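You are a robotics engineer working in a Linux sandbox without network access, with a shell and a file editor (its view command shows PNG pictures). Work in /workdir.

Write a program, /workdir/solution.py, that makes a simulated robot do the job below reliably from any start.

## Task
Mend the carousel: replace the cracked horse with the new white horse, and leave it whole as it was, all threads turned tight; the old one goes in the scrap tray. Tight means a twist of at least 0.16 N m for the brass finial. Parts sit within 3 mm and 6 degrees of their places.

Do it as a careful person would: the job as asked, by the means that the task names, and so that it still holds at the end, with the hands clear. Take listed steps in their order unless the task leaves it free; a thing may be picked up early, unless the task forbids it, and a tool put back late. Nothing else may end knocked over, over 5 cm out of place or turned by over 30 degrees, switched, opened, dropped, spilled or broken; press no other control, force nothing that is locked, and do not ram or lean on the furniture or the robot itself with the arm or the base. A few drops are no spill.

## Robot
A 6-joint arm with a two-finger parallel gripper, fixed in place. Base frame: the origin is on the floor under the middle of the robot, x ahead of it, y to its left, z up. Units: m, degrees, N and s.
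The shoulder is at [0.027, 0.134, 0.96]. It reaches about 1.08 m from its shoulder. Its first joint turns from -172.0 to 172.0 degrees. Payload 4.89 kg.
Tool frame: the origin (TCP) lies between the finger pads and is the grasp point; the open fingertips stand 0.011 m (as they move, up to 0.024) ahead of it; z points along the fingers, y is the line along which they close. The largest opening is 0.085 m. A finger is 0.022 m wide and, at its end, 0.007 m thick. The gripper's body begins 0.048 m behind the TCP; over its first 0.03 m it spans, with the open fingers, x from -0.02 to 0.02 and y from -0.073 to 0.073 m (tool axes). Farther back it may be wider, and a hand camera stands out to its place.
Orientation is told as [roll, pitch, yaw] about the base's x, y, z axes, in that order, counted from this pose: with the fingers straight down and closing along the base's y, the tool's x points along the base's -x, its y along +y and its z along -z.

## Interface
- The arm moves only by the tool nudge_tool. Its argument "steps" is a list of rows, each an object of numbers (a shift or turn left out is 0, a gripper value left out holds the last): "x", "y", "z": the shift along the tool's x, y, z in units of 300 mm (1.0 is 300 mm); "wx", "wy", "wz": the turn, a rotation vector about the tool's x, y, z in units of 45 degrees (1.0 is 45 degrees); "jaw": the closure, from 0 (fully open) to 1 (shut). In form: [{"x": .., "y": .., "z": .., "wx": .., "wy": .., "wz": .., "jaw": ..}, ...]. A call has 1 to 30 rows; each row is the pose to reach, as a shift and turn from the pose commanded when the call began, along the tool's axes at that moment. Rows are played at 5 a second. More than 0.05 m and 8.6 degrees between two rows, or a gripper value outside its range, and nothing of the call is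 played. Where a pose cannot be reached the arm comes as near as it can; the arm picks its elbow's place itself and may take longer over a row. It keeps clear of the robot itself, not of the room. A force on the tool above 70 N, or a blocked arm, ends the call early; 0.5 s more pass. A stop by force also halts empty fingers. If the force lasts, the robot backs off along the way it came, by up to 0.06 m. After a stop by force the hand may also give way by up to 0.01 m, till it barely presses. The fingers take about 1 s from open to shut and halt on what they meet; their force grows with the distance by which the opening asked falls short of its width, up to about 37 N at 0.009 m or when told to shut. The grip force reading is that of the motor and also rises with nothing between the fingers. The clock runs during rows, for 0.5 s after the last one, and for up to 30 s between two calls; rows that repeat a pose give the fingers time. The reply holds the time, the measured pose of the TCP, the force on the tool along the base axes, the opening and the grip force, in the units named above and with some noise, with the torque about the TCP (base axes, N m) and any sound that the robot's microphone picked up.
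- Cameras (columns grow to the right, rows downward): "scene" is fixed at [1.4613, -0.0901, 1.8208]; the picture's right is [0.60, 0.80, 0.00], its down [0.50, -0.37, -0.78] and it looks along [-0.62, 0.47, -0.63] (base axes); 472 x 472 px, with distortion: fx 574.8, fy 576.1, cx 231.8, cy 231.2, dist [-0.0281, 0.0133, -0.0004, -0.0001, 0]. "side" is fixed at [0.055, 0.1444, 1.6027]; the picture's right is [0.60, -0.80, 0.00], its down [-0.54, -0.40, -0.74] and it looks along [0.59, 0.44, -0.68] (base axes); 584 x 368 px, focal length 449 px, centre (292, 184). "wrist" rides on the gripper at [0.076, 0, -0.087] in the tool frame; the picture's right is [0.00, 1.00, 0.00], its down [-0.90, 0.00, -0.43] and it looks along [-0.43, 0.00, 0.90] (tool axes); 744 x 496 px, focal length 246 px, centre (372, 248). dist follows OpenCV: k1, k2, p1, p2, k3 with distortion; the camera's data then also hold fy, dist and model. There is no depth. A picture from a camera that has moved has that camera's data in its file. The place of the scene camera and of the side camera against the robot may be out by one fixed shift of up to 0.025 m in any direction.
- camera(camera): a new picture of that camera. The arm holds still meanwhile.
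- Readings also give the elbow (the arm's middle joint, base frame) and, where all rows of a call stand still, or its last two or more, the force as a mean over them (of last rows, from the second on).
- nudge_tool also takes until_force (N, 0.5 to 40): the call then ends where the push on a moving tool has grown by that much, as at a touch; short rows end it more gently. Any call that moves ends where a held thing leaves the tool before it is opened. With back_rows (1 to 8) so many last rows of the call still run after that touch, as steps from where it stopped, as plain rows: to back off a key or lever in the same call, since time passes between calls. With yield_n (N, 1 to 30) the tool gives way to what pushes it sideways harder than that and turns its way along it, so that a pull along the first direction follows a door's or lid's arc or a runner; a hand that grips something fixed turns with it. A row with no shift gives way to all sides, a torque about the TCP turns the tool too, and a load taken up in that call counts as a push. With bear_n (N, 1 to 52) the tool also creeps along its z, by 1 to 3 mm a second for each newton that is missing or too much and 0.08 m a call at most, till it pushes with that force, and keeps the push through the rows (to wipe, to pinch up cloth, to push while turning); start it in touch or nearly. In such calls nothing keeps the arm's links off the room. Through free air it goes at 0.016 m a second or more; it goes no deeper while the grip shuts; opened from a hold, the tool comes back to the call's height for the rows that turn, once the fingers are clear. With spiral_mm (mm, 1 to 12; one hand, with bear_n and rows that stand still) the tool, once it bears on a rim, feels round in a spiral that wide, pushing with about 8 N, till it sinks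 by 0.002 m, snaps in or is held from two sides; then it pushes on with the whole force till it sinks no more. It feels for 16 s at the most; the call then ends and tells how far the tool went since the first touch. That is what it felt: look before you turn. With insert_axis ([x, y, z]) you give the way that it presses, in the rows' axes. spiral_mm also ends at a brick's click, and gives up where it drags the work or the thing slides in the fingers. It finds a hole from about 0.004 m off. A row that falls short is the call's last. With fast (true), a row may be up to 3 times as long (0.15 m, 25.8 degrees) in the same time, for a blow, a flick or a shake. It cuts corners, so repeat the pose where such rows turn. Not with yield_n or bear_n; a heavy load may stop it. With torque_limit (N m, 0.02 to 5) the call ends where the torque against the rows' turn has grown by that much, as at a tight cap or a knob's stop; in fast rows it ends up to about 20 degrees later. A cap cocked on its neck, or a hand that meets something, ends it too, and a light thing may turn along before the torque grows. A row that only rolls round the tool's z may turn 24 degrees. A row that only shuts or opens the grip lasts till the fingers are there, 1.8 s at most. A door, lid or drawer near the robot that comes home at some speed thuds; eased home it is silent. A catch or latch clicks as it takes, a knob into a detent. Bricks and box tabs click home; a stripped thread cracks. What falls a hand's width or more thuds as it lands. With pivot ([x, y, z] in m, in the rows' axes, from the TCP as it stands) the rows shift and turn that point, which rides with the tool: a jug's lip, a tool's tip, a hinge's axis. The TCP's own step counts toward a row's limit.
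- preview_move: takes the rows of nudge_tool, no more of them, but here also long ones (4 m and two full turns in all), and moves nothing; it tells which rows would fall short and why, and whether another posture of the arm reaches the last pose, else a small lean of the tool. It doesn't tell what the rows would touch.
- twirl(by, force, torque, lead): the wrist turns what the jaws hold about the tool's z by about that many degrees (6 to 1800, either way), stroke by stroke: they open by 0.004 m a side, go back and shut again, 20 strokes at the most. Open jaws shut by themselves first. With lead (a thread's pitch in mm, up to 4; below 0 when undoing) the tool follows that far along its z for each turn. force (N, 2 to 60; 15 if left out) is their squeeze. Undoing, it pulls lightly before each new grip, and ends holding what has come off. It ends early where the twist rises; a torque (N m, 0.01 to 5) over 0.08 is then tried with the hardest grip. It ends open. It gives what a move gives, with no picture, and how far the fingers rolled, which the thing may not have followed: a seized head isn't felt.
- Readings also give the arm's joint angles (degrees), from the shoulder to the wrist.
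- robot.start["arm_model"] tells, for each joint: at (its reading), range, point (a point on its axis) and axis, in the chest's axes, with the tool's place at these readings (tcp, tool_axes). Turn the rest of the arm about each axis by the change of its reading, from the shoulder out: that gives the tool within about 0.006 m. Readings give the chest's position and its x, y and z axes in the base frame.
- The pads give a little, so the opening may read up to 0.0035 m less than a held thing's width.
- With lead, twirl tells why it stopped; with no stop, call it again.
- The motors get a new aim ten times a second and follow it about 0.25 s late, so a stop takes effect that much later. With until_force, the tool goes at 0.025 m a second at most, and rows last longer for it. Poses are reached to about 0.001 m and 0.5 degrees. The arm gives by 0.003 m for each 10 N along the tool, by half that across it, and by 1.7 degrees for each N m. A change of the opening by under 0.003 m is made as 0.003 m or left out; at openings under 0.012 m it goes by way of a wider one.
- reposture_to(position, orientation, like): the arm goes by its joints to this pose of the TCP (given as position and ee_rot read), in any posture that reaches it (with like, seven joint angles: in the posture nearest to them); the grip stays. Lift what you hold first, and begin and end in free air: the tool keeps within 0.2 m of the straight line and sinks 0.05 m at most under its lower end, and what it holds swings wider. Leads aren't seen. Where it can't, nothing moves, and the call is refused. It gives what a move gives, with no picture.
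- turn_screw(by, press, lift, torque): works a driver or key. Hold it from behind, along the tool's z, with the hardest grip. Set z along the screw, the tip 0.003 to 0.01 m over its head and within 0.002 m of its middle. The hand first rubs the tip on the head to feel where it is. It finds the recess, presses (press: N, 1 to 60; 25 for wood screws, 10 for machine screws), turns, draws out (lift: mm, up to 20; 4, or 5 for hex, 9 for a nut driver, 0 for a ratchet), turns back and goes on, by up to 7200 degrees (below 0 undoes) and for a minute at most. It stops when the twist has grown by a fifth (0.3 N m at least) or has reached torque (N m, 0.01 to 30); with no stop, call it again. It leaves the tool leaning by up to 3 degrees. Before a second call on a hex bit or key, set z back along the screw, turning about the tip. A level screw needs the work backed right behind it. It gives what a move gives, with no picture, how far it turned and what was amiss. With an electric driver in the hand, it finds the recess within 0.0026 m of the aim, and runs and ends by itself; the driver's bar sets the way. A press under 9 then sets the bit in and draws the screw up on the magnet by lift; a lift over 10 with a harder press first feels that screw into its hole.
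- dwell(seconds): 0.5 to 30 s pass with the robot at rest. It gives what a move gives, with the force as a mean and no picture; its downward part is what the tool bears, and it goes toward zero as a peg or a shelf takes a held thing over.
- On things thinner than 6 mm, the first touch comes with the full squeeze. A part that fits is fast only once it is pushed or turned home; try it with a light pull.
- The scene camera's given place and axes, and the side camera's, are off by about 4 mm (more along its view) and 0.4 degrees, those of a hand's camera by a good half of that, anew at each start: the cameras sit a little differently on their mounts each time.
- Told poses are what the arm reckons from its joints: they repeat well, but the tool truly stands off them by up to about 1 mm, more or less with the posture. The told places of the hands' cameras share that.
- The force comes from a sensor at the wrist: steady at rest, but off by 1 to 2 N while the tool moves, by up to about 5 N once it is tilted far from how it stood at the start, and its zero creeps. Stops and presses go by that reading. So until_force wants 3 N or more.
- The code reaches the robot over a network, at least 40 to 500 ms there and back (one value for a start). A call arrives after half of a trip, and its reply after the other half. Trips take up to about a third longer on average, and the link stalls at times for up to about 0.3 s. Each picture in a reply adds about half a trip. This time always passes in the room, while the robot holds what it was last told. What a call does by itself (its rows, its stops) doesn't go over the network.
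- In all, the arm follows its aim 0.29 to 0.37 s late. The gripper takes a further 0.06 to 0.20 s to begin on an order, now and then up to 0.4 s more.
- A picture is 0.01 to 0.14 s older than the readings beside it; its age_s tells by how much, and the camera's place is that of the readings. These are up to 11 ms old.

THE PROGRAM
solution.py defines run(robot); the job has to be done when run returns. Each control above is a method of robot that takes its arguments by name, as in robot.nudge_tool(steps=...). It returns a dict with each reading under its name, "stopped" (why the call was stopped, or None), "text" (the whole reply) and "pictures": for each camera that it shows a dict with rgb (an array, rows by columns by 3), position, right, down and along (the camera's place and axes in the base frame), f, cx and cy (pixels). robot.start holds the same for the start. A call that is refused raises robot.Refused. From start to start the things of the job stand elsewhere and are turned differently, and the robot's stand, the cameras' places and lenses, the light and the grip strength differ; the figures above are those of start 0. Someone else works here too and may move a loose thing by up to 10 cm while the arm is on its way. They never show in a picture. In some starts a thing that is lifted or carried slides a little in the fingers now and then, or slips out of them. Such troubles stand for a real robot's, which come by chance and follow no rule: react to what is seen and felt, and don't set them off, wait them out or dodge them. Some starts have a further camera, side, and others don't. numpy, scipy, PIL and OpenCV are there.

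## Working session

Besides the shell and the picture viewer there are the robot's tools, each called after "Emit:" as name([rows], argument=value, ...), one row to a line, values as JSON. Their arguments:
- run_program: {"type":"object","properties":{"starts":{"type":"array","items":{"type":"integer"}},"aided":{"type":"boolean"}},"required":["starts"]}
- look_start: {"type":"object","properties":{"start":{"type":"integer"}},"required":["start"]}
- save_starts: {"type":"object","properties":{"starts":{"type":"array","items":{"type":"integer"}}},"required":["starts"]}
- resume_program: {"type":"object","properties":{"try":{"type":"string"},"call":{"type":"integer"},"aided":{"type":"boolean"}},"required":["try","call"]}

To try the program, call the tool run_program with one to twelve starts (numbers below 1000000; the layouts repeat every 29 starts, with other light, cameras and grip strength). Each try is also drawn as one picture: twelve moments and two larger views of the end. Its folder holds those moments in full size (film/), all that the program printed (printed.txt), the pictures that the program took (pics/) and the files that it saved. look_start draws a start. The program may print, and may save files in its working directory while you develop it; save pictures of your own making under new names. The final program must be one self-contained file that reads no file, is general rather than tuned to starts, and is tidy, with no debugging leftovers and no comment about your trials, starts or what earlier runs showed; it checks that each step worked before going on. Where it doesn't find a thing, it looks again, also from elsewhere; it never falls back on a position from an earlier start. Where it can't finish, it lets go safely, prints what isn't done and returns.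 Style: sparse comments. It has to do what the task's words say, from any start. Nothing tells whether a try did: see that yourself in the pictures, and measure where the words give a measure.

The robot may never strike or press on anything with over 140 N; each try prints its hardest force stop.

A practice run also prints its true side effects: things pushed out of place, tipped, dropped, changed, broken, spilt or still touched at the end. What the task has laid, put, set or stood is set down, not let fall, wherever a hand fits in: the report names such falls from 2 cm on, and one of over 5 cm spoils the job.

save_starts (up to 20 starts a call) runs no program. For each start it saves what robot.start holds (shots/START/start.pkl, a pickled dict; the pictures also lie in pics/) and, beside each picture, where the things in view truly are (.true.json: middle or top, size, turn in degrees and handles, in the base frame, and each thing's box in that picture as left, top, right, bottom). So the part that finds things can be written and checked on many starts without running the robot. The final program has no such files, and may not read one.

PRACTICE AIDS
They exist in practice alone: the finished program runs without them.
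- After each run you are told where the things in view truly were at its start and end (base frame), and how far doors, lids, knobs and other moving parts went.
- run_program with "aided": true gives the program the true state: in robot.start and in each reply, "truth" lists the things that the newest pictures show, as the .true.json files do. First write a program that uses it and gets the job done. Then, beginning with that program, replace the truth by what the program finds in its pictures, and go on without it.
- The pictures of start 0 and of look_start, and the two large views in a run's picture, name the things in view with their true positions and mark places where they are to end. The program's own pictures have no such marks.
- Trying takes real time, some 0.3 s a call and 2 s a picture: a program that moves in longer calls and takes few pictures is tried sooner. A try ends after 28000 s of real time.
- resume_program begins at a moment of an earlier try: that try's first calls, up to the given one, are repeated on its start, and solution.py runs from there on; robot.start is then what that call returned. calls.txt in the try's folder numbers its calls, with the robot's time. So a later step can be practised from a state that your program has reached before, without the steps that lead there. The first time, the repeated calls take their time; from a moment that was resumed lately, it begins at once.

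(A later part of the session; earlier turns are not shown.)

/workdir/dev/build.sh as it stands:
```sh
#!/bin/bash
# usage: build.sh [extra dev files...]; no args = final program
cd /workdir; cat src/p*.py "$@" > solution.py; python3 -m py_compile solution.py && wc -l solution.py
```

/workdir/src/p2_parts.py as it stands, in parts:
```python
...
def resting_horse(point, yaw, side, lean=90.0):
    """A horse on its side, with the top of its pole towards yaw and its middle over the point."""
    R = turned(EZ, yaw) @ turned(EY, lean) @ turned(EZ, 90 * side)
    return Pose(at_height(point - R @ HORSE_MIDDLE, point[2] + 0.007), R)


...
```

Emit:
run_program(starts=[0,1,4,8,14,13], aided=true)

```text
start 0: the program ran to its end; ended at 211 s after 117 calls; force stops 0; side effects: carousel horse old is still touched; picture: runs/016_start0/film.png
truly, at the start (base frame, m): carousel base middle [0.573, 0.685, 0.899], turned -23.0 degrees; white horse middle [0.722, 0.509, 0.855], turned -32.0 degrees; white horse middle [0.619, 0.666, 0.891], turned 67.0 degrees; white horse middle [0.592, 0.731, 0.891], turned 157.0 degrees; white horse middle [0.526, 0.704, 0.891], turned -113.0 degrees; striped canopy middle [0.573, 0.685, 0.961], turned -23.0 degrees; brass finial middle [0.573, 0.685, 1.004], turned -23.0 degrees; cracked horse middle [0.554, 0.639, 0.891], turned -23.0 degrees; scrap tray top [0.355, 0.565, 0.804], turned 0.0 degrees
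truly, at the end (base frame, m): carousel base middle [0.573, 0.685, 0.899], turned -23.0 degrees; white horse middle [0.722, 0.509, 0.855], turned -32.0 degrees; white horse middle [0.619, 0.666, 0.891], turned 67.0 degrees; white horse middle [0.592, 0.731, 0.891], turned 157.0 degrees; white horse middle [0.526, 0.704, 0.891], turned -113.0 degrees; striped canopy middle [0.403, 0.755, 0.827], turned -10.0 degrees; brass finial middle [0.492, 0.575, 0.815], turned -4.0 degrees; cracked horse middle [0.494, 0.566, 1.121], turned -21.0 degrees; scrap tray top [0.355, 0.565, 0.804], turned 0.0 degrees; scrap tray middle [0.355, 0.565, 0.817], turned 0.0 degrees; wooden block middle [0.722, 0.51, 0.808], turned -32.0 degrees
truly, parts that move: top wrapping sideboard drawer slides from 0 (shut) to 308 (open) mm: 0 at the start, 0 to 0 on the way, 0 at the end; middle wrapping sideboard drawer slides from 0 (shut) to 308 (open) mm: 0 at the start, 0 to 0 on the way, 0 at the end
-103.6] F[4.0, -5.1, -3.8] T0.64 w0.0040 g33 q6 19  ['out of reach, approached as far as the arm can: row 3 (row 3: joint 4 at its end (1 is at the shoulder); short by 0.025 m and 1.0 degrees)']
Could not lay the cracked horse in the tray: the arm fell short.
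  #114 203.3 recover.feel [0.3564, 0.5327, 1.0316] [-165.5, -79.1, -103.5] F[3.97, -5.13, -3.64] T0.66 w0.0040 g33 q6 19  
  #115 205.0 recover.go [0.3566, 0.5326, 1.0615] [-165.5, -79.1, -103.5] F[4.1, -4.9, -4.0] T0.63 w0.0040 g33 q6 19  
  #116 206.8 finish.carry.go [0.4056, 0.5265, 1.0422] [-166.4, -78.0, -103.1] F[3.7, -4.8, -3.6] T0.59 w0.0040 g32 q6 24  ['out of reach, approached as far as the arm can: row 4 (row 4: joint 4 at its end (1 is at the shoulder); short by 0.01 m and 1.0 degrees)']
  #117 210.9 finish.travel.go [0.5003, 0.589, 1.1704] [0.1, -0.3, 73.4] F[0.4, -0.1, -0.3] T-0.02 w0.0040 g33 q6 -31  
Not done: lay the cracked horse in the tray; fit the new horse; put the canopy back; screw the finial tight.
CPU 4

start 1: the program ran to its end; ended at 222 s after 113 calls; force stops 0; side effects: carousel horse old is still touched; picture: runs/016_start1/film.png
truly, at the start (base frame, m): carousel base middle [0.474, 0.638, 0.899], turned 10.0 degrees; white horse middle [0.664, 0.503, 0.855], turned 13.0 degrees; white horse middle [0.523, 0.647, 0.891], turned 100.0 degrees; white horse middle [0.465, 0.687, 0.891], turned -170.0 degrees; white horse middle [0.425, 0.628, 0.891], turned -80.0 degrees; striped canopy middle [0.474, 0.638, 0.961], turned 10.0 degrees; brass finial middle [0.474, 0.638, 1.004], turned 10.0 degrees; cracked horse middle [0.483, 0.589, 0.891], turned 10.0 degrees; scrap tray top [0.255, 0.565, 0.804], turned 0.0 degrees
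truly, at the end (base frame, m): carousel base middle [0.474, 0.638, 0.899], turned 10.0 degrees; white horse middle [0.664, 0.503, 0.855], turned 13.0 degrees; white horse middle [0.523, 0.647, 0.891], turned 100.0 degrees; white horse middle [0.465, 0.687, 0.891], turned -170.0 degrees; white horse middle [0.425, 0.628, 0.891], turned -80.0 degrees; striped canopy middle [0.335, 0.753, 0.827], turned 22.0 degrees; brass finial middle [0.425, 0.512, 0.815], turned 58.0 degrees; cracked horse middle [0.404, 0.511, 1.122], turned -18.0 degrees; scrap tray top [0.255, 0.565, 0.804], turned 0.0 degrees; scrap tray middle [0.255, 0.565, 0.817], turned 0.0 degrees; wooden block middle [0.663, 0.503, 0.808], turned 13.0 degrees
truly, parts that move: top wrapping sideboard drawer slides from 0 (shut) to 308 (open) mm: 0 at the start, 0 to 0 on the way, 0 at the end; middle wrapping sideboard drawer slides from 0 (shut) to 308 (open) mm: 0 at the start, 0 to 0 on the way, 0 at the end
0.5] F[-1.0, -1.1, 3.0] T-0.04 w0.0038 g41 q6 10  ['out of reach, approached as far as the arm can: row 3 (row 3: joint 4 at its end (1 is at the shoulder); short by 0.025 m and 1.0 degrees)']
Could not lay the cracked horse in the tray: the arm fell short.
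  #110 214.6 recover.feel [0.2575, 0.5318, 1.0248] [-169.0, -82.3, -100.4] F[-0.83, -1.43, 3.05] T-0.03 w0.0038 g40 q6 10  
  #111 216.5 recover.go [0.2576, 0.532, 1.0551] [-169.0, -82.3, -100.4] F[-0.9, -1.6, 2.4] T-0.06 w0.0038 g40 q6 10  
  #112 218.2 finish.carry.go [0.265, 0.5305, 1.0214] [-168.3, -82.7, -101.1] F[-1.2, -1.2, 2.7] T-0.09 w0.0038 g41 q6 10  ['out of reach, approached as far as the arm can: row 3 (row 3: joint 4 at its end (1 is at the shoulder); short by 0.013 m and 1.0 degrees)']
  #113 222.4 finish.travel.go [0.4098, 0.5363, 1.1705] [0.0, -0.1, 76.9] F[0.8, -0.2, -0.8] T0.01 w0.0038 g41 q6 -32  
Not done: lay the cracked horse in the tray; fit the new horse; put the canopy back; screw the finial tight.
CPU 4

start 4: the program ran to its end; ended at 234 s after 117 calls; force stops 0; side effects: carousel horse old is still touched; picture: runs/016_start4/film.png
truly, at the start (base frame, m): carousel base middle [0.56, 0.641, 0.899], turned -15.0 degrees; white horse middle [0.738, 0.576, 0.855], turned -24.0 degrees; white horse middle [0.609, 0.629, 0.891], turned 75.0 degrees; white horse middle [0.512, 0.653, 0.891], turned -105.0 degrees; striped canopy middle [0.56, 0.641, 0.961], turned -15.0 degrees; brass finial middle [0.56, 0.641, 1.004], turned -15.0 degrees; cracked horse middle [0.549, 0.592, 0.891], turned -15.0 degrees; scrap tray top [0.355, 0.615, 0.804], turned 0.0 degrees
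truly, at the end (base frame, m): carousel base middle [0.56, 0.641, 0.899], turned -15.0 degrees; white horse middle [0.738, 0.576, 0.855], turned -24.0 degrees; white horse middle [0.609, 0.629, 0.891], turned 75.0 degrees; white horse middle [0.572, 0.69, 0.891], turned 165.0 degrees; white horse middle [0.512, 0.653, 0.891], turned -105.0 degrees; striped canopy middle [0.466, 0.802, 0.827], turned -4.0 degrees; brass finial middle [0.646, 0.531, 0.815], turned 56.0 degrees; cracked horse middle [0.479, 0.522, 1.121], turned -21.0 degrees; scrap tray top [0.355, 0.615, 0.804], turned 0.0 degrees; scrap tray middle [0.355, 0.615, 0.817], turned 0.0 degrees; wooden block middle [0.738, 0.576, 0.808], turned -24.0 degrees
truly, parts that move: top wrapping sideboard drawer slides from 0 (shut) to 308 (open) mm: 0 at the start, 0 to 0 on the way, 0 at the end
1, -75.5, -95.8] F[2.6, 0.7, -1.9] T0.41 w0.0041 g32 q6 20  ['out of reach, approached as far as the arm can: row 3 (row 3: joint 4 at its end (1 is at the shoulder); short by 0.018 m and 1.0 degrees)']
Could not lay the cracked horse in the tray: the arm fell short.
  #114 225.3 recover.feel [0.357, 0.5777, 1.026] [-174.2, -75.5, -95.7] F[2.16, 0.89, -1.62] T0.37 w0.0041 g33 q6 20  
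  #115 227.2 recover.go [0.3572, 0.5779, 1.0558] [-174.2, -75.5, -95.7] F[1.9, 1.1, -2.3] T0.30 w0.0041 g32 q6 20  
  #116 229.1 finish.carry.go [0.3552, 0.5891, 1.0126] [-175.7, -75.2, -94.2] F[2.2, 1.3, -1.5] T0.37 w0.0041 g32 q6 20  ['out of reach, approached as far as the arm can: row 4 (row 4: joint 4 at its end (1 is at the shoulder); short by 0.021 m and 1.0 degrees)']
  #117 233.8 finish.travel.go [0.4856, 0.5456, 1.1706] [0.0, 0.2, 71.8] F[0.1, 0.3, -0.4] T-0.01 w0.0041 g33 q6 -31  
Not done: lay the cracked horse in the tray; fit the new horse; put the canopy back; screw the finial tight.
CPU 4

start 8: the program ran to its end; ended at 243 s after 121 calls; force stops 0; side effects: carousel horse old is still touched; picture: runs/016_start8/film.png
truly, at the start (base frame, m): carousel base middle [0.514, 0.636, 0.899], turned -19.0 degrees; white horse middle [0.69, 0.474, 0.855], turned -3.0 degrees; white horse middle [0.561, 0.621, 0.891], turned 71.0 degrees; white horse middle [0.528, 0.684, 0.891], turned 161.0 degrees; white horse middle [0.466, 0.651, 0.891], turned -109.0 degrees; striped canopy middle [0.514, 0.636, 0.961], turned -19.0 degrees; brass finial middle [0.514, 0.636, 1.004], turned -19.0 degrees; cracked horse middle [0.499, 0.589, 0.891], turned -19.0 degrees; scrap tray top [0.305, 0.515, 0.804], turned 0.0 degrees; tissue box middle [0.049, 0.579, 0.836], turned 18.0 degrees; scrap tray middle [0.305, 0.515, 0.817], turned 0.0 degrees
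truly, at the end (base frame, m): carousel base middle [0.514, 0.636, 0.899], turned -18.0 degrees; white horse middle [0.69, 0.474, 0.855], turned -3.0 degrees; white horse middle [0.562, 0.622, 0.891], turned 72.0 degrees; white horse middle [0.529, 0.684, 0.891], turned 162.0 degrees; white horse middle [0.466, 0.651, 0.891], turned -108.0 degrees; striped canopy middle [0.344, 0.691, 0.827], turned -7.0 degrees; brass finial middle [0.449, 0.511, 0.815], turned 5.0 degrees; cracked horse middle [0.439, 0.516, 1.106], turned -20.0 degrees; scrap tray top [0.305, 0.515, 0.804], turned 0.0 degrees; scrap tray middle [0.305, 0.515, 0.817], turned 0.0 degrees; wooden block middle [0.689, 0.474, 0.808], turned -3.0 degrees
truly, parts that move: top wrapping sideboard drawer slides from 0 (shut) to 308 (open) mm: 0 at the start, 0 to 0 on the way, 0 at the end; middle wrapping sideboard drawer slides from 0 (shut) to 308 (open) mm: 0 at the start, 0 to 0 on the way, 0 at the end
1.4] F[-4.6, -0.6, -4.5] T-0.57 w0.0041 g31 q6 10  ['out of reach, approached as far as the arm can: row 3 (row 3: joint 4 at its end (1 is at the shoulder); short by 0.027 m and 2.0 degrees)']
Could not lay the cracked horse in the tray: the arm fell short.
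  #118 235.1 recover.feel [0.3083, 0.476, 1.0123] [-179.6, -86.1, -91.1] F[-4.53, -0.52, -4.31] T-0.57 w0.0041 g31 q6 10  
  #119 237.0 recover.go [0.3083, 0.4757, 1.0424] [-179.7, -86.1, -91.1] F[-3.4, -1.0, -5.6] T-0.40 w0.0041 g32 q6 10  
  #120 238.8 finish.carry.go [0.3172, 0.4764, 0.9999] [-178.5, -86.3, -92.4] F[-4.2, -0.1, -4.2] T-0.51 w0.0041 g32 q6 9  ['out of reach, approached as far as the arm can: row 3 (row 3: joint 4 at its end (1 is at the shoulder); short by 0.01 m and 1.0 degrees)']
  #121 243.1 finish.travel.go [0.444, 0.5399, 1.1699] [-0.2, 0.0, 74.3] F[-0.5, -0.9, -0.6] T0.00 w0.0041 g32 q6 -31  
Not done: lay the cracked horse in the tray; fit the new horse; put the canopy back; screw the finial tight.
CPU 4

start 14: the program ran to its end; ended at 207 s after 112 calls; force stops 0; side effects: carousel horse old is still touched; picture: runs/016_start14/film.png
truly, at the start (base frame, m): carousel base middle [0.517, 0.594, 0.899], turned 4.0 degrees; white horse middle [0.749, 0.622, 0.855], turned -5.0 degrees; white horse middle [0.567, 0.598, 0.891], turned 94.0 degrees; white horse middle [0.512, 0.644, 0.891], turned -176.0 degrees; white horse middle [0.467, 0.59, 0.891], turned -86.0 degrees; striped canopy middle [0.517, 0.594, 0.961], turned 4.0 degrees; brass finial middle [0.517, 0.594, 1.004], turned 4.0 degrees; cracked horse middle [0.521, 0.544, 0.891], turned 4.0 degrees; scrap tray top [0.305, 0.615, 0.804], turned 0.0 degrees
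truly, at the end (base frame, m): carousel base middle [0.517, 0.594, 0.899], turned 4.0 degrees; white horse middle [0.749, 0.622, 0.855], turned -5.0 degrees; white horse middle [0.567, 0.598, 0.891], turned 94.0 degrees; white horse middle [0.512, 0.644, 0.891], turned -176.0 degrees; white horse middle [0.467, 0.59, 0.891], turned -86.0 degrees; striped canopy middle [0.467, 0.784, 0.827], turned 15.0 degrees; brass finial middle [0.662, 0.544, 0.815], turned 43.0 degrees; cracked horse middle [0.437, 0.476, 1.121], turned -18.0 degrees; scrap tray top [0.305, 0.615, 0.804], turned 0.0 degrees; scrap tray middle [0.305, 0.615, 0.817], turned 0.0 degrees
truly, parts that move: top wrapping sideboard drawer slides from 0 (shut) to 308 (open) mm: 0 at the start, 0 to 0 on the way, 0 at the end; right wrapping sideboard door turns from 0 (shut) to 108 (open) degrees: 0 at the start, 0 to 0 on the way, 0 at the end
89.6] F[-0.3, -2.5, -2.2] T-0.10 w0.0040 g37 q6 17  ['out of reach, approached as far as the arm can: row 3 (row 3: joint 4 at its end (1 is at the shoulder); short by 0.018 m and 1.0 degrees)']
Could not lay the cracked horse in the tray: the arm fell short.
  #109 199.1 recover.feel [0.3061, 0.579, 1.0282] [178.9, -76.6, -89.6] F[-0.28, -2.4, -2.38] T-0.08 w0.0040 g36 q6 17  
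  #110 200.8 recover.go [0.3059, 0.5794, 1.0579] [178.9, -76.6, -89.6] F[-0.3, -2.2, -3.2] T-0.10 w0.0040 g37 q6 17  
  #111 202.4 finish.carry.go [0.3072, 0.5876, 1.0175] [178.9, -76.6, -89.6] F[-0.1, -2.4, -2.4] T-0.06 w0.0040 g37 q6 17  ['out of reach, approached as far as the arm can: row 3 (row 3: joint 4 at its end (1 is at the shoulder); short by 0.009 m and 0.0 degrees)']
  #112 206.8 finish.travel.go [0.4428, 0.4982, 1.1697] [0.2, 0.3, 72.4] F[-0.4, -0.2, -0.3] T-0.04 w0.0040 g37 q6 -32  
Not done: lay the cracked horse in the tray; fit the new horse; put the canopy back; screw the finial tight.
CPU 4

start 13: the program ran to its end; ended at 240 s after 115 calls; force stops 0; side effects: carousel horse old is still touched; picture: runs/016_start13/film.png
truly, at the start (base frame, m): carousel base middle [0.448, 0.727, 0.899], turned -7.0 degrees; white horse middle [0.651, 0.511, 0.855], turned -18.0 degrees; white horse middle [0.498, 0.721, 0.891], turned 83.0 degrees; white horse middle [0.399, 0.732, 0.891], turned -97.0 degrees; striped canopy middle [0.448, 0.727, 0.961], turned -7.0 degrees; brass finial middle [0.448, 0.727, 1.004], turned -7.0 degrees; cracked horse middle [0.443, 0.677, 0.891], turned -7.0 degrees; scrap tray top [0.255, 0.565, 0.804], turned 0.0 degrees
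truly, at the end (base frame, m): carousel base middle [0.449, 0.727, 0.899], turned -7.0 degrees; white horse middle [0.651, 0.511, 0.855], turned -18.0 degrees; white horse middle [0.498, 0.721, 0.891], turned 83.0 degrees; white horse middle [0.454, 0.777, 0.891], turned 173.0 degrees; white horse middle [0.399, 0.732, 0.891], turned -97.0 degrees; striped canopy middle [0.278, 0.753, 0.827], turned 4.0 degrees; brass finial middle [0.4, 0.602, 0.815], turned 18.0 degrees; cracked horse middle [0.39, 0.598, 1.121], turned -9.0 degrees; scrap tray top [0.255, 0.565, 0.804], turned 0.0 degrees; scrap tray middle [0.255, 0.565, 0.817], turned 0.0 degrees
truly, parts that move: top wrapping sideboard drawer slides from 0 (shut) to 308 (open) mm: 0 at the start, 0 to 0 on the way, 0 at the end; middle wrapping sideboard drawer slides from 0 (shut) to 308 (open) mm: 0 at the start, 0 to 0 on the way, 0 at the end
.6, -96.8] F[-0.7, 1.6, -0.4] T-0.04 w0.0039 g36 q6 10  ['out of reach, approached as far as the arm can: row 3 (row 3: joint 4 at its end (1 is at the shoulder); short by 0.025 m and 1.0 degrees)']
Could not lay the cracked horse in the tray: the arm fell short.
  #112 231.6 recover.feel [0.258, 0.5308, 1.025] [-172.9, -82.7, -96.7] F[-0.32, 1.49, -0.36] T0.03 w0.0039 g35 q6 10  
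  #113 233.6 recover.go [0.2579, 0.531, 1.0547] [-172.6, -82.7, -97.3] F[-0.2, 1.7, -1.2] T0.02 w0.0039 g36 q6 10  
  #114 235.4 finish.carry.go [0.2664, 0.5329, 1.0182] [-172.4, -82.6, -97.5] F[-0.3, 1.1, -0.8] T0.03 w0.0039 g36 q6 10  ['out of reach, approached as far as the arm can: row 3 (row 3: joint 4 at its end (1 is at the shoulder); short by 0.02 m and 1.0 degrees)']
  #115 240.0 finish.travel.go [0.3933, 0.6209, 1.1699] [-0.1, 0.0, 82.0] F[-0.3, -0.8, -0.4] T-0.01 w0.0039 g36 q6 -31  
Not done: lay the cracked horse in the tray; fit the new horse; put the canopy back; screw the finial tight.
CPU 4
```

```bash
cd /workdir; grep -n "scrap_old" -A1 runs/016_start1/printed.txt | cut -c1-260 | head -50; grep -n "def scrap_old" -A62 dev/src_v1/p*.py | cut -d- -f3- | head -100
```

```text
108:  #87 170.5 scrap_old.in_socket.sight.travel.go [0.4875, 0.5596, 0.9754] [0.1, -35.1, 98.9] F[0.2, -0.5, 1.6] T0.08 w0.0196 g0 q6 -64  
109:LOOK v14 #88 170.5 scrap_old.in_socket.sight.look [0.4875, 0.5596, 0.9754] [0.1, -35.1, 98.9]
110-SPOT carousel v14 [475.4 637.1 799.9] yaw 9.6 lean 0.0 sup 0.79  TRUE [0.474, 0.638, 0.899] yaw 10.0 tilt 0 z [0.8, 0.998]
--
112:  #89 172.3 scrap_old.grip.settle.go [0.4879, 0.5686, 0.9627] [0.2, -35.0, 100.9] F[1.1, -0.1, 1.5] T0.15 w0.0196 g0 q6 -66  
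113:  #90 174.3 scrap_old.grip.touch [0.4854, 0.5802, 0.9462] [0.1, -35.0, 100.9] F[0.7, -0.2, 1.4] T0.10 w0.0196 g0 q6 -65  
114:  #91 176.0 scrap_old.grip.jaws [0.4855, 0.5802, 0.9461] [0.2, -35.0, 100.9] F[0.68, -0.36, 1.46] T0.06 w0.0038 g40 q6 -65  
115:  #92 177.8 scrap_old.go [0.4855, 0.5799, 0.9689] [0.2, -35.0, 100.9] F[0.5, -0.2, 0.3] T0.05 w0.0038 g41 q6 -65  
116:LOOK v15 #93 177.8 scrap_old.look [0.4855, 0.5799, 0.9689] [0.2, -35.0, 100.9]
117-HAND cracked horse [483.7 588.  863.5] yaw 9.8 lean 0.6 sup 0.66 moved [ 0.6  0.3 -0. ]  TRUE [0.484, 0.589, 0.915] yaw 10.0 tilt 0 z [0.864, 0.965]
--
119:  #94 180.0 scrap_old.go [0.4956, 0.5209, 0.9689] [0.1, -35.0, 100.9] F[0.1, 0.3, 1.1] T0.07 w0.0038 g40 q6 -71  
120:  #95 184.6 scrap_old.round_carousel.carry.go [0.2553, 0.5558, 0.9695] [0.0, -35.4, 91.6] F[0.39, 0.23, 0.91] T0.10 w0.0038 g40 q6 -38  
121:LOOK v16 #96 184.6 scrap_old.look [0.2553, 0.5558, 0.9695] [0.0, -35.4, 91.6]
122-HAND cracked horse [254.7 564.8 864.1] yaw 0.1 lean 0.5 sup 0.86 moved [-0.5  0.  -0. ]  TRUE [0.255, 0.564, 0.915] yaw 0.0 tilt 0 z [0.864, 0.965]
--
124:  #97 188.1 scrap_old.carry.go [0.2566, 0.5295, 0.9769] [-161.3, -86.2, -107.8] F[-1.0, -1.4, 2.5] T-0.10 w0.0038 g41 q6 5  ['out of reach, approached as far as the arm can: row 11 (row 11: joint 4 at its end (1 is at the shoulder); short by 0.015 m and 6.
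125-Could not lay the cracked horse in the tray: the arm fell short.
--
128:  #100 194.0 scrap_old.carry.go [0.2568, 0.5302, 0.9953] [-163.0, -84.7, -106.3] F[-0.4, -1.5, 2.9] T0.02 w0.0038 g40 q6 6  ['out of reach, approached as far as the arm can: row 2 (row 2: joint 4 at its end (1 is at the shoulder); short by 0.004 m and 1.0 
129-Could not lay the cracked horse in the tray: the arm fell short.
--
132:  #103 199.7 scrap_old.carry.go [0.2569, 0.5303, 1.0082] [-165.4, -84.0, -103.8] F[-0.8, -1.7, 2.9] T-0.04 w0.0038 g41 q6 8  ['out of reach, approached as far as the arm can: row 2 (row 2: joint 4 at its end (1 is at the shoulder); short by 0.007 m and 1.0
133-Could not lay the cracked horse in the tray: the arm fell short.
--
136:  #106 205.8 scrap_old.carry.go [0.2573, 0.5302, 1.0175] [-167.9, -83.0, -101.5] F[-0.9, -1.1, 3.6] T-0.05 w0.0038 g40 q6 9  ['out of reach, approached as far as the arm can: row 3 (row 3: joint 4 at its end (1 is at the shoulder); short by 0.022 m and 2.0
137-Could not lay the cracked horse in the tray: the arm fell short.
--
140:  #109 211.9 scrap_old.carry.go [0.2575, 0.5318, 1.0247] [-168.9, -82.3, -100.5] F[-1.0, -1.1, 3.0] T-0.04 w0.0038 g41 q6 10  ['out of reach, approached as far as the arm can: row 3 (row 3: joint 4 at its end (1 is at the shoulder); short by 0.025 m and 1.
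141-Could not lay the cracked horse in the tray: the arm fell short.
dev/src_v1/p5_job.py:282:    def scrap_old(self):
        arm, old = self.arm, self.old
        place = lambda: socket_pose(self.base.pose, self.socket)
        view = self.sight(self.base, lambda: backed(pole_grip(place(), 0, 35), 0.035), 0.02)
        self.centre = at_height(self.base.pose.p, TABLE)
        old.pose = old.match(view, place(), 1.5)
        if not old.pose:
            raise Trouble('the cracked horse is not in its socket')
        self.grip(old, pole_grip(old.pose, 0, 35))
        arm.go(raised(arm.tool, CARRY - old.pose.p[2]), pace=0.006)
        self.look()
        arm.go(Pose(arm.tool.p + 0.055 * unit(at_height(old.pose.p - self.centre, 0)), arm.tool.R), pace=0.03)
        self.lay_in_tray()

    def lay_in_tray(self):
        arm, tray = self.arm, self.tray
        tray.spot(self.look())

        def over():
            return self.tool_for(upright(at_height(tray.pose.p, CARRY), self.room.facing - 90))

        for _ in range(4):
            before = tray.pose
            self.round_carousel(over())
            if not tray.spot(self.look()):
                raise Trouble('the tray is not found')
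            if gap(before.p, tray.pose.p) < 0.01:
                break
        obstacles = self.room.obstacles([self.things()[-2], self.things()[-1], (self.canopy.pose.p, 0.05, 0.055)])

        def lying(yaw):
            R = hand(EZ, yaw, -43).R
            peg = tray.pose((0, 0, TRAY_FLOOR + 0.004)) - 0.055 * heading(yaw)
            return Pose(peg - R @ self.grasp.p, R)

        def ease(yaw):
            return min(0.02, spare(lying(yaw)), clearance(lying(yaw), obstacles))

        swings = sorted(range(-180, 180, 15), key=abs)
        end = lying(max((self.room.facing + 180 + swing for swing in swings), key=ease))
        way = []
        for share, state in zip(np.linspace(0, 1, 5)[1:], np.linspace(to_state(arm.tool), to_state(end), 5)[1:]):
            tool = from_state(state)
            way.append(raised(tool, CARRY - share * 0.025 - tool(self.grasp.p)[2]))
        arm.go(*way)
        self.look()
        self.set_down(end @ self.grasp)

    def fit_new(self):
        arm, new, block = self.arm, self.new, self.block
        view = self.sight(block, lambda: eased(hand(at_height(block.pose.p - 0.06 * heading(outward(block.pose.p)), 1.02),
                                                    outward(block.pose.p) + 20, 15)), 0.02)
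        stands = [block.pose @ upright(BLOCK_SEAT * EZ, 90 * k) for k in range(4)]
        print('like', [round(float(horse_likeness(view, pose)), 2) for pose in stands])
        stand = block.pose.inv() @ max(stands, key=lambda pose: horse_likeness(view, pose))
        place = lambda: socket_pose(self.base.pose, self.socket)

        def ease(choice):
            grips = [pole_grip(pose, *choice) for pose in (block.pose @ stand, place())]
            return min(0.012, *(spare(raised(tool, by)) for tool in grips for by in (0, 0.06)))

        choice = max(((swing, tilt) for swing in (0, -15, 15, -30, 30, -45, 45) for tilt in (25, 35)), key=ease)
        print('choice', choice, ease(choice))
```

```bash
cd /workdir; sed -i 's/R = turned(EZ, yaw) @ turned(EY, lean) @ turned(EZ, 90 \* side)/R = turned(EZ, yaw) @ turned(EY, lean) @ turned(EZ, -90 * side)/' src/p2_parts.py; dev/build.sh dev/hook.py; grep -v "^  #" runs/016_start4/printed.txt | cut -c1-200 | head -60
```

```text
1699 solution.py
LOOK v00 #2 3.2 survey.search [0.4863, 0.5492, 1.1695] [-0.2, 0.1, 72.0]
SPOT canopy v00 [558.7 641.9 934.3] yaw -44.5 lean 0.0 sup 0.89  TRUE [0.56, 0.641, 0.961] yaw -15.0 tilt 0 z [0.934, 0.989]
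LOOK v01 #4 6.3 survey.sight.look [0.559, 0.562, 1.0346] [0.1, -25.2, 90.0]
SPOT canopy v01 [558.3 640.7 933.9] yaw -44.4 lean 0.0 sup 0.76  TRUE [0.56, 0.641, 0.961] yaw -15.0 tilt 0 z [0.934, 0.989]
LOOK v02 #6 11.9 survey.sight.look [0.5585, 0.641, 1.0445] [-0.1, 0.0, -157.3]
SPOT canopy v02 [561.3 639.  933.8] yaw -44.5 lean 0.0 sup 0.81  TRUE [0.56, 0.641, 0.961] yaw -15.0 tilt 0 z [0.934, 0.989]
LOOK v03 #8 16.6 survey.sight.look [0.561, 0.6395, 1.0444] [-0.1, -0.1, 84.5]
SPOT canopy v03 [558.6 641.2 933.9] yaw -44.4 lean 0.0 sup 0.86  TRUE [0.56, 0.641, 0.961] yaw -15.0 tilt 0 z [0.934, 0.989]
LOOK v04 #10 21.4 survey.sight.look [0.5585, 0.6414, 1.0446] [0.0, 0.0, -33.4]
SPOT canopy v04 [561.6 642.6 933.9] yaw -44.5 lean 0.0 sup 0.86  TRUE [0.56, 0.641, 0.961] yaw -15.0 tilt 0 z [0.934, 0.989]
SPOT tray v00 [356.  614.7 799.9] yaw 0.1 lean 0.0 sup 0.92  TRUE [0.355, 0.615, 0.804] yaw 0.0 tilt None z None
SPOT block v00 [738.  575.5 799.9] yaw -24.9 lean 0.0 sup 0.90  TRUE [0.738, 0.576, 0.808] yaw -24.0 tilt 0 z [0.8, 0.816]
MOUNT [-2.12  0.4   0.19] [-0.16 -0.02 -0.1 ] [560.5 640.9 933.6] yaw -44.6 lean 0.0 sup 0.76 facing 90.0 spots None <bound method Job.finial_spot of <<run_path>.Job object at 0x7f20709bdd30>>
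LOOK v05 #12 23.5 remove_finial.grip_on_rod.sight.look [0.5606, 0.6412, 1.0447] [0.0, 0.0, -33.3]
SPOT canopy v05 [560.5 640.8 933.6] yaw -44.6 lean 0.0 sup 0.86  TRUE [0.56, 0.641, 0.961] yaw -15.0 tilt 0 z [0.934, 0.989]
SPOT tray v05 [355.1 615.9 799.9] yaw -0.1 lean 0.0 sup 0.84  TRUE [0.355, 0.615, 0.804] yaw 0.0 tilt None z None
SPOT block v05 NOT FOUND  TRUE [0.738, 0.576, 0.808] yaw -24.0 tilt 0 z [0.8, 0.816]
LOOK v06 #65 130.4 remove_finial.look [0.5603, 0.6407, 1.0328] [0.1, -0.1, -157.3]
HAND finial [ 560.   640.5 1007.1] yaw -124.1 lean 0.3 sup -1.00 moved [0. 0. 0.]  TRUE [0.56, 0.641, 1.023] yaw -174.0 tilt 0 z [1.007, 1.038]
LOOK v07 #67 137.1 remove_finial.park.look [0.6449, 0.5316, 0.8508] [-0.2, 0.1, 72.2]
HAND finial [645.1 531.8 825.1] yaw 105.4 lean 0.4 sup -1.00 moved [0. 0. 0.]  TRUE [0.645, 0.532, 0.841] yaw 56.0 tilt 0 z [0.825, 0.856]
LOOK v08 #72 144.5 remove_finial.look [0.6454, 0.5306, 0.855] [0.3, -0.1, 72.2]
SPOT finial v08 [645.7 530.6 800.2] yaw 105.4 lean 0.0 sup 0.89  TRUE [0.646, 0.531, 0.815] yaw 56.0 tilt 0 z [0.8, 0.83]
LOOK v09 #74 148.7 remove_canopy.take_canopy.sight.look [0.552, 0.63, 1.0331] [-0.2, -14.8, 51.9]
SPOT canopy v09 [560.7 640.8 933.8] yaw -44.5 lean 0.0 sup 0.88  TRUE [0.56, 0.641, 0.961] yaw -15.0 tilt 0 z [0.934, 0.989]
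SPOT tray v09 [354.9 614.4 800. ] yaw 0.1 lean 0.0 sup 0.88  TRUE [0.355, 0.615, 0.804] yaw 0.0 tilt None z None
SPOT block v09 [737.2 575.9 799.9] yaw -24.4 lean 0.0 sup 0.85  TRUE [0.738, 0.576, 0.808] yaw -24.0 tilt 0 z [0.8, 0.816]
LOOK v10 #81 159.3 remove_canopy.look [0.557, 0.6358, 1.0712] [0.2, -14.8, 52.2]
HAND canopy [ 561.1  640.8 1006.3] yaw -44.7 lean 0.1 sup 0.74 moved [0.3 0.4 0.3]  TRUE [0.561, 0.641, 1.034] yaw -15.0 tilt 0 z [1.006, 1.061]
LOOK v11 #83 164.7 remove_canopy.park.look [0.4626, 0.7957, 0.8903] [0.0, -15.0, 63.0]
HAND canopy [466.  801.  825.1] yaw -34.1 lean 0.4 sup 0.75 moved [ 0.  -0.5 -0.3]  TRUE [0.466, 0.801, 0.853] yaw -4.0 tilt 0 z [0.825, 0.881]
LOOK v12 #88 172.2 remove_canopy.look [0.4589, 0.7895, 0.8938] [0.2, -14.6, 62.9]
SPOT canopy v12 [466.2 801.6 800.1] yaw -33.9 lean 0.0 sup 0.87  TRUE [0.466, 0.802, 0.827] yaw -4.0 tilt 0 z [0.8, 0.855]
LOOK v13 #90 176.7 find_cracked.look [0.5613, 0.5703, 1.0395] [-0.1, -20.1, 90.2]
SPOT carousel v13 [560.7 640.5 799.7] yaw -14.7 lean 0.0 sup 0.76  TRUE [0.56, 0.641, 0.899] yaw -15.0 tilt 0 z [0.8, 0.998]
LOOK v14 #92 180.2 scrap_old.in_socket.sight.look [0.5413, 0.564, 0.974] [0.2, -35.0, 75.1]
SPOT carousel v14 [560.5 640.6 799.9] yaw -14.3 lean 0.0 sup 0.88  TRUE [0.56, 0.641, 0.899] yaw -15.0 tilt 0 z [0.8, 0.998]
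MATCH cracked horse [547.9 592.4 840.9] yaw -14.3 lean 0.4 sup 0.87 guess [548.1 592.1 840.9] yaw -14.3 lean 0.0 sup -1.00  TRUE [0.549, 0.592, 0.891] yaw -15.0 tilt 0 z [0.841, 0.942]
LOOK v15 #97 187.2 scrap_old.look [0.5463, 0.5837, 0.969] [0.2, -35.0, 75.6]
HAND cracked horse [548.1 592.6 863.6] yaw -14.0 lean 0.7 sup 0.86 moved [-0.  -0.  -0.2]  TRUE [0.549, 0.592, 0.915] yaw -15.0 tilt 0 z [0.864, 0.965]
SPOT tray v15 [356.6 613.  799.9] yaw -0.1 lean 0.0 sup 0.50  TRUE [0.355, 0.615, 0.804] yaw 0.0 tilt None z None
LOOK v16 #100 193.8 scrap_old.look [0.356, 0.604, 0.9689] [-0.8, -34.7, 90.1]
HAND cracked horse [357.6 612.9 863. ] yaw -1.7 lean 0.4 sup 0.88 moved [ 0.6  0.3 -0.5]  TRUE [0.358, 0.613, 0.914] yaw -3.0 tilt 1 z [0.863, 0.965]
SPOT tray v16 [355.7 612.7 799.1] yaw -0.0 lean 0.0 sup 0.83  TRUE [0.355, 0.615, 0.804] yaw 0.0 tilt None z None
Could not lay the cracked horse in the tray: the arm fell short.
Could not lay the cracked horse in the tray: the arm fell short.
Could not lay the cracked horse in the tray: the arm fell short.
Could not lay the cracked horse in the tray: the arm fell short.
Could not lay the cracked horse in the tray: the arm fell short.
Not done: lay the cracked horse in the tray; fit the new horse; put the canopy back; screw the finial tight.
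CPU 4
                                                                                                                                                                                                        
```

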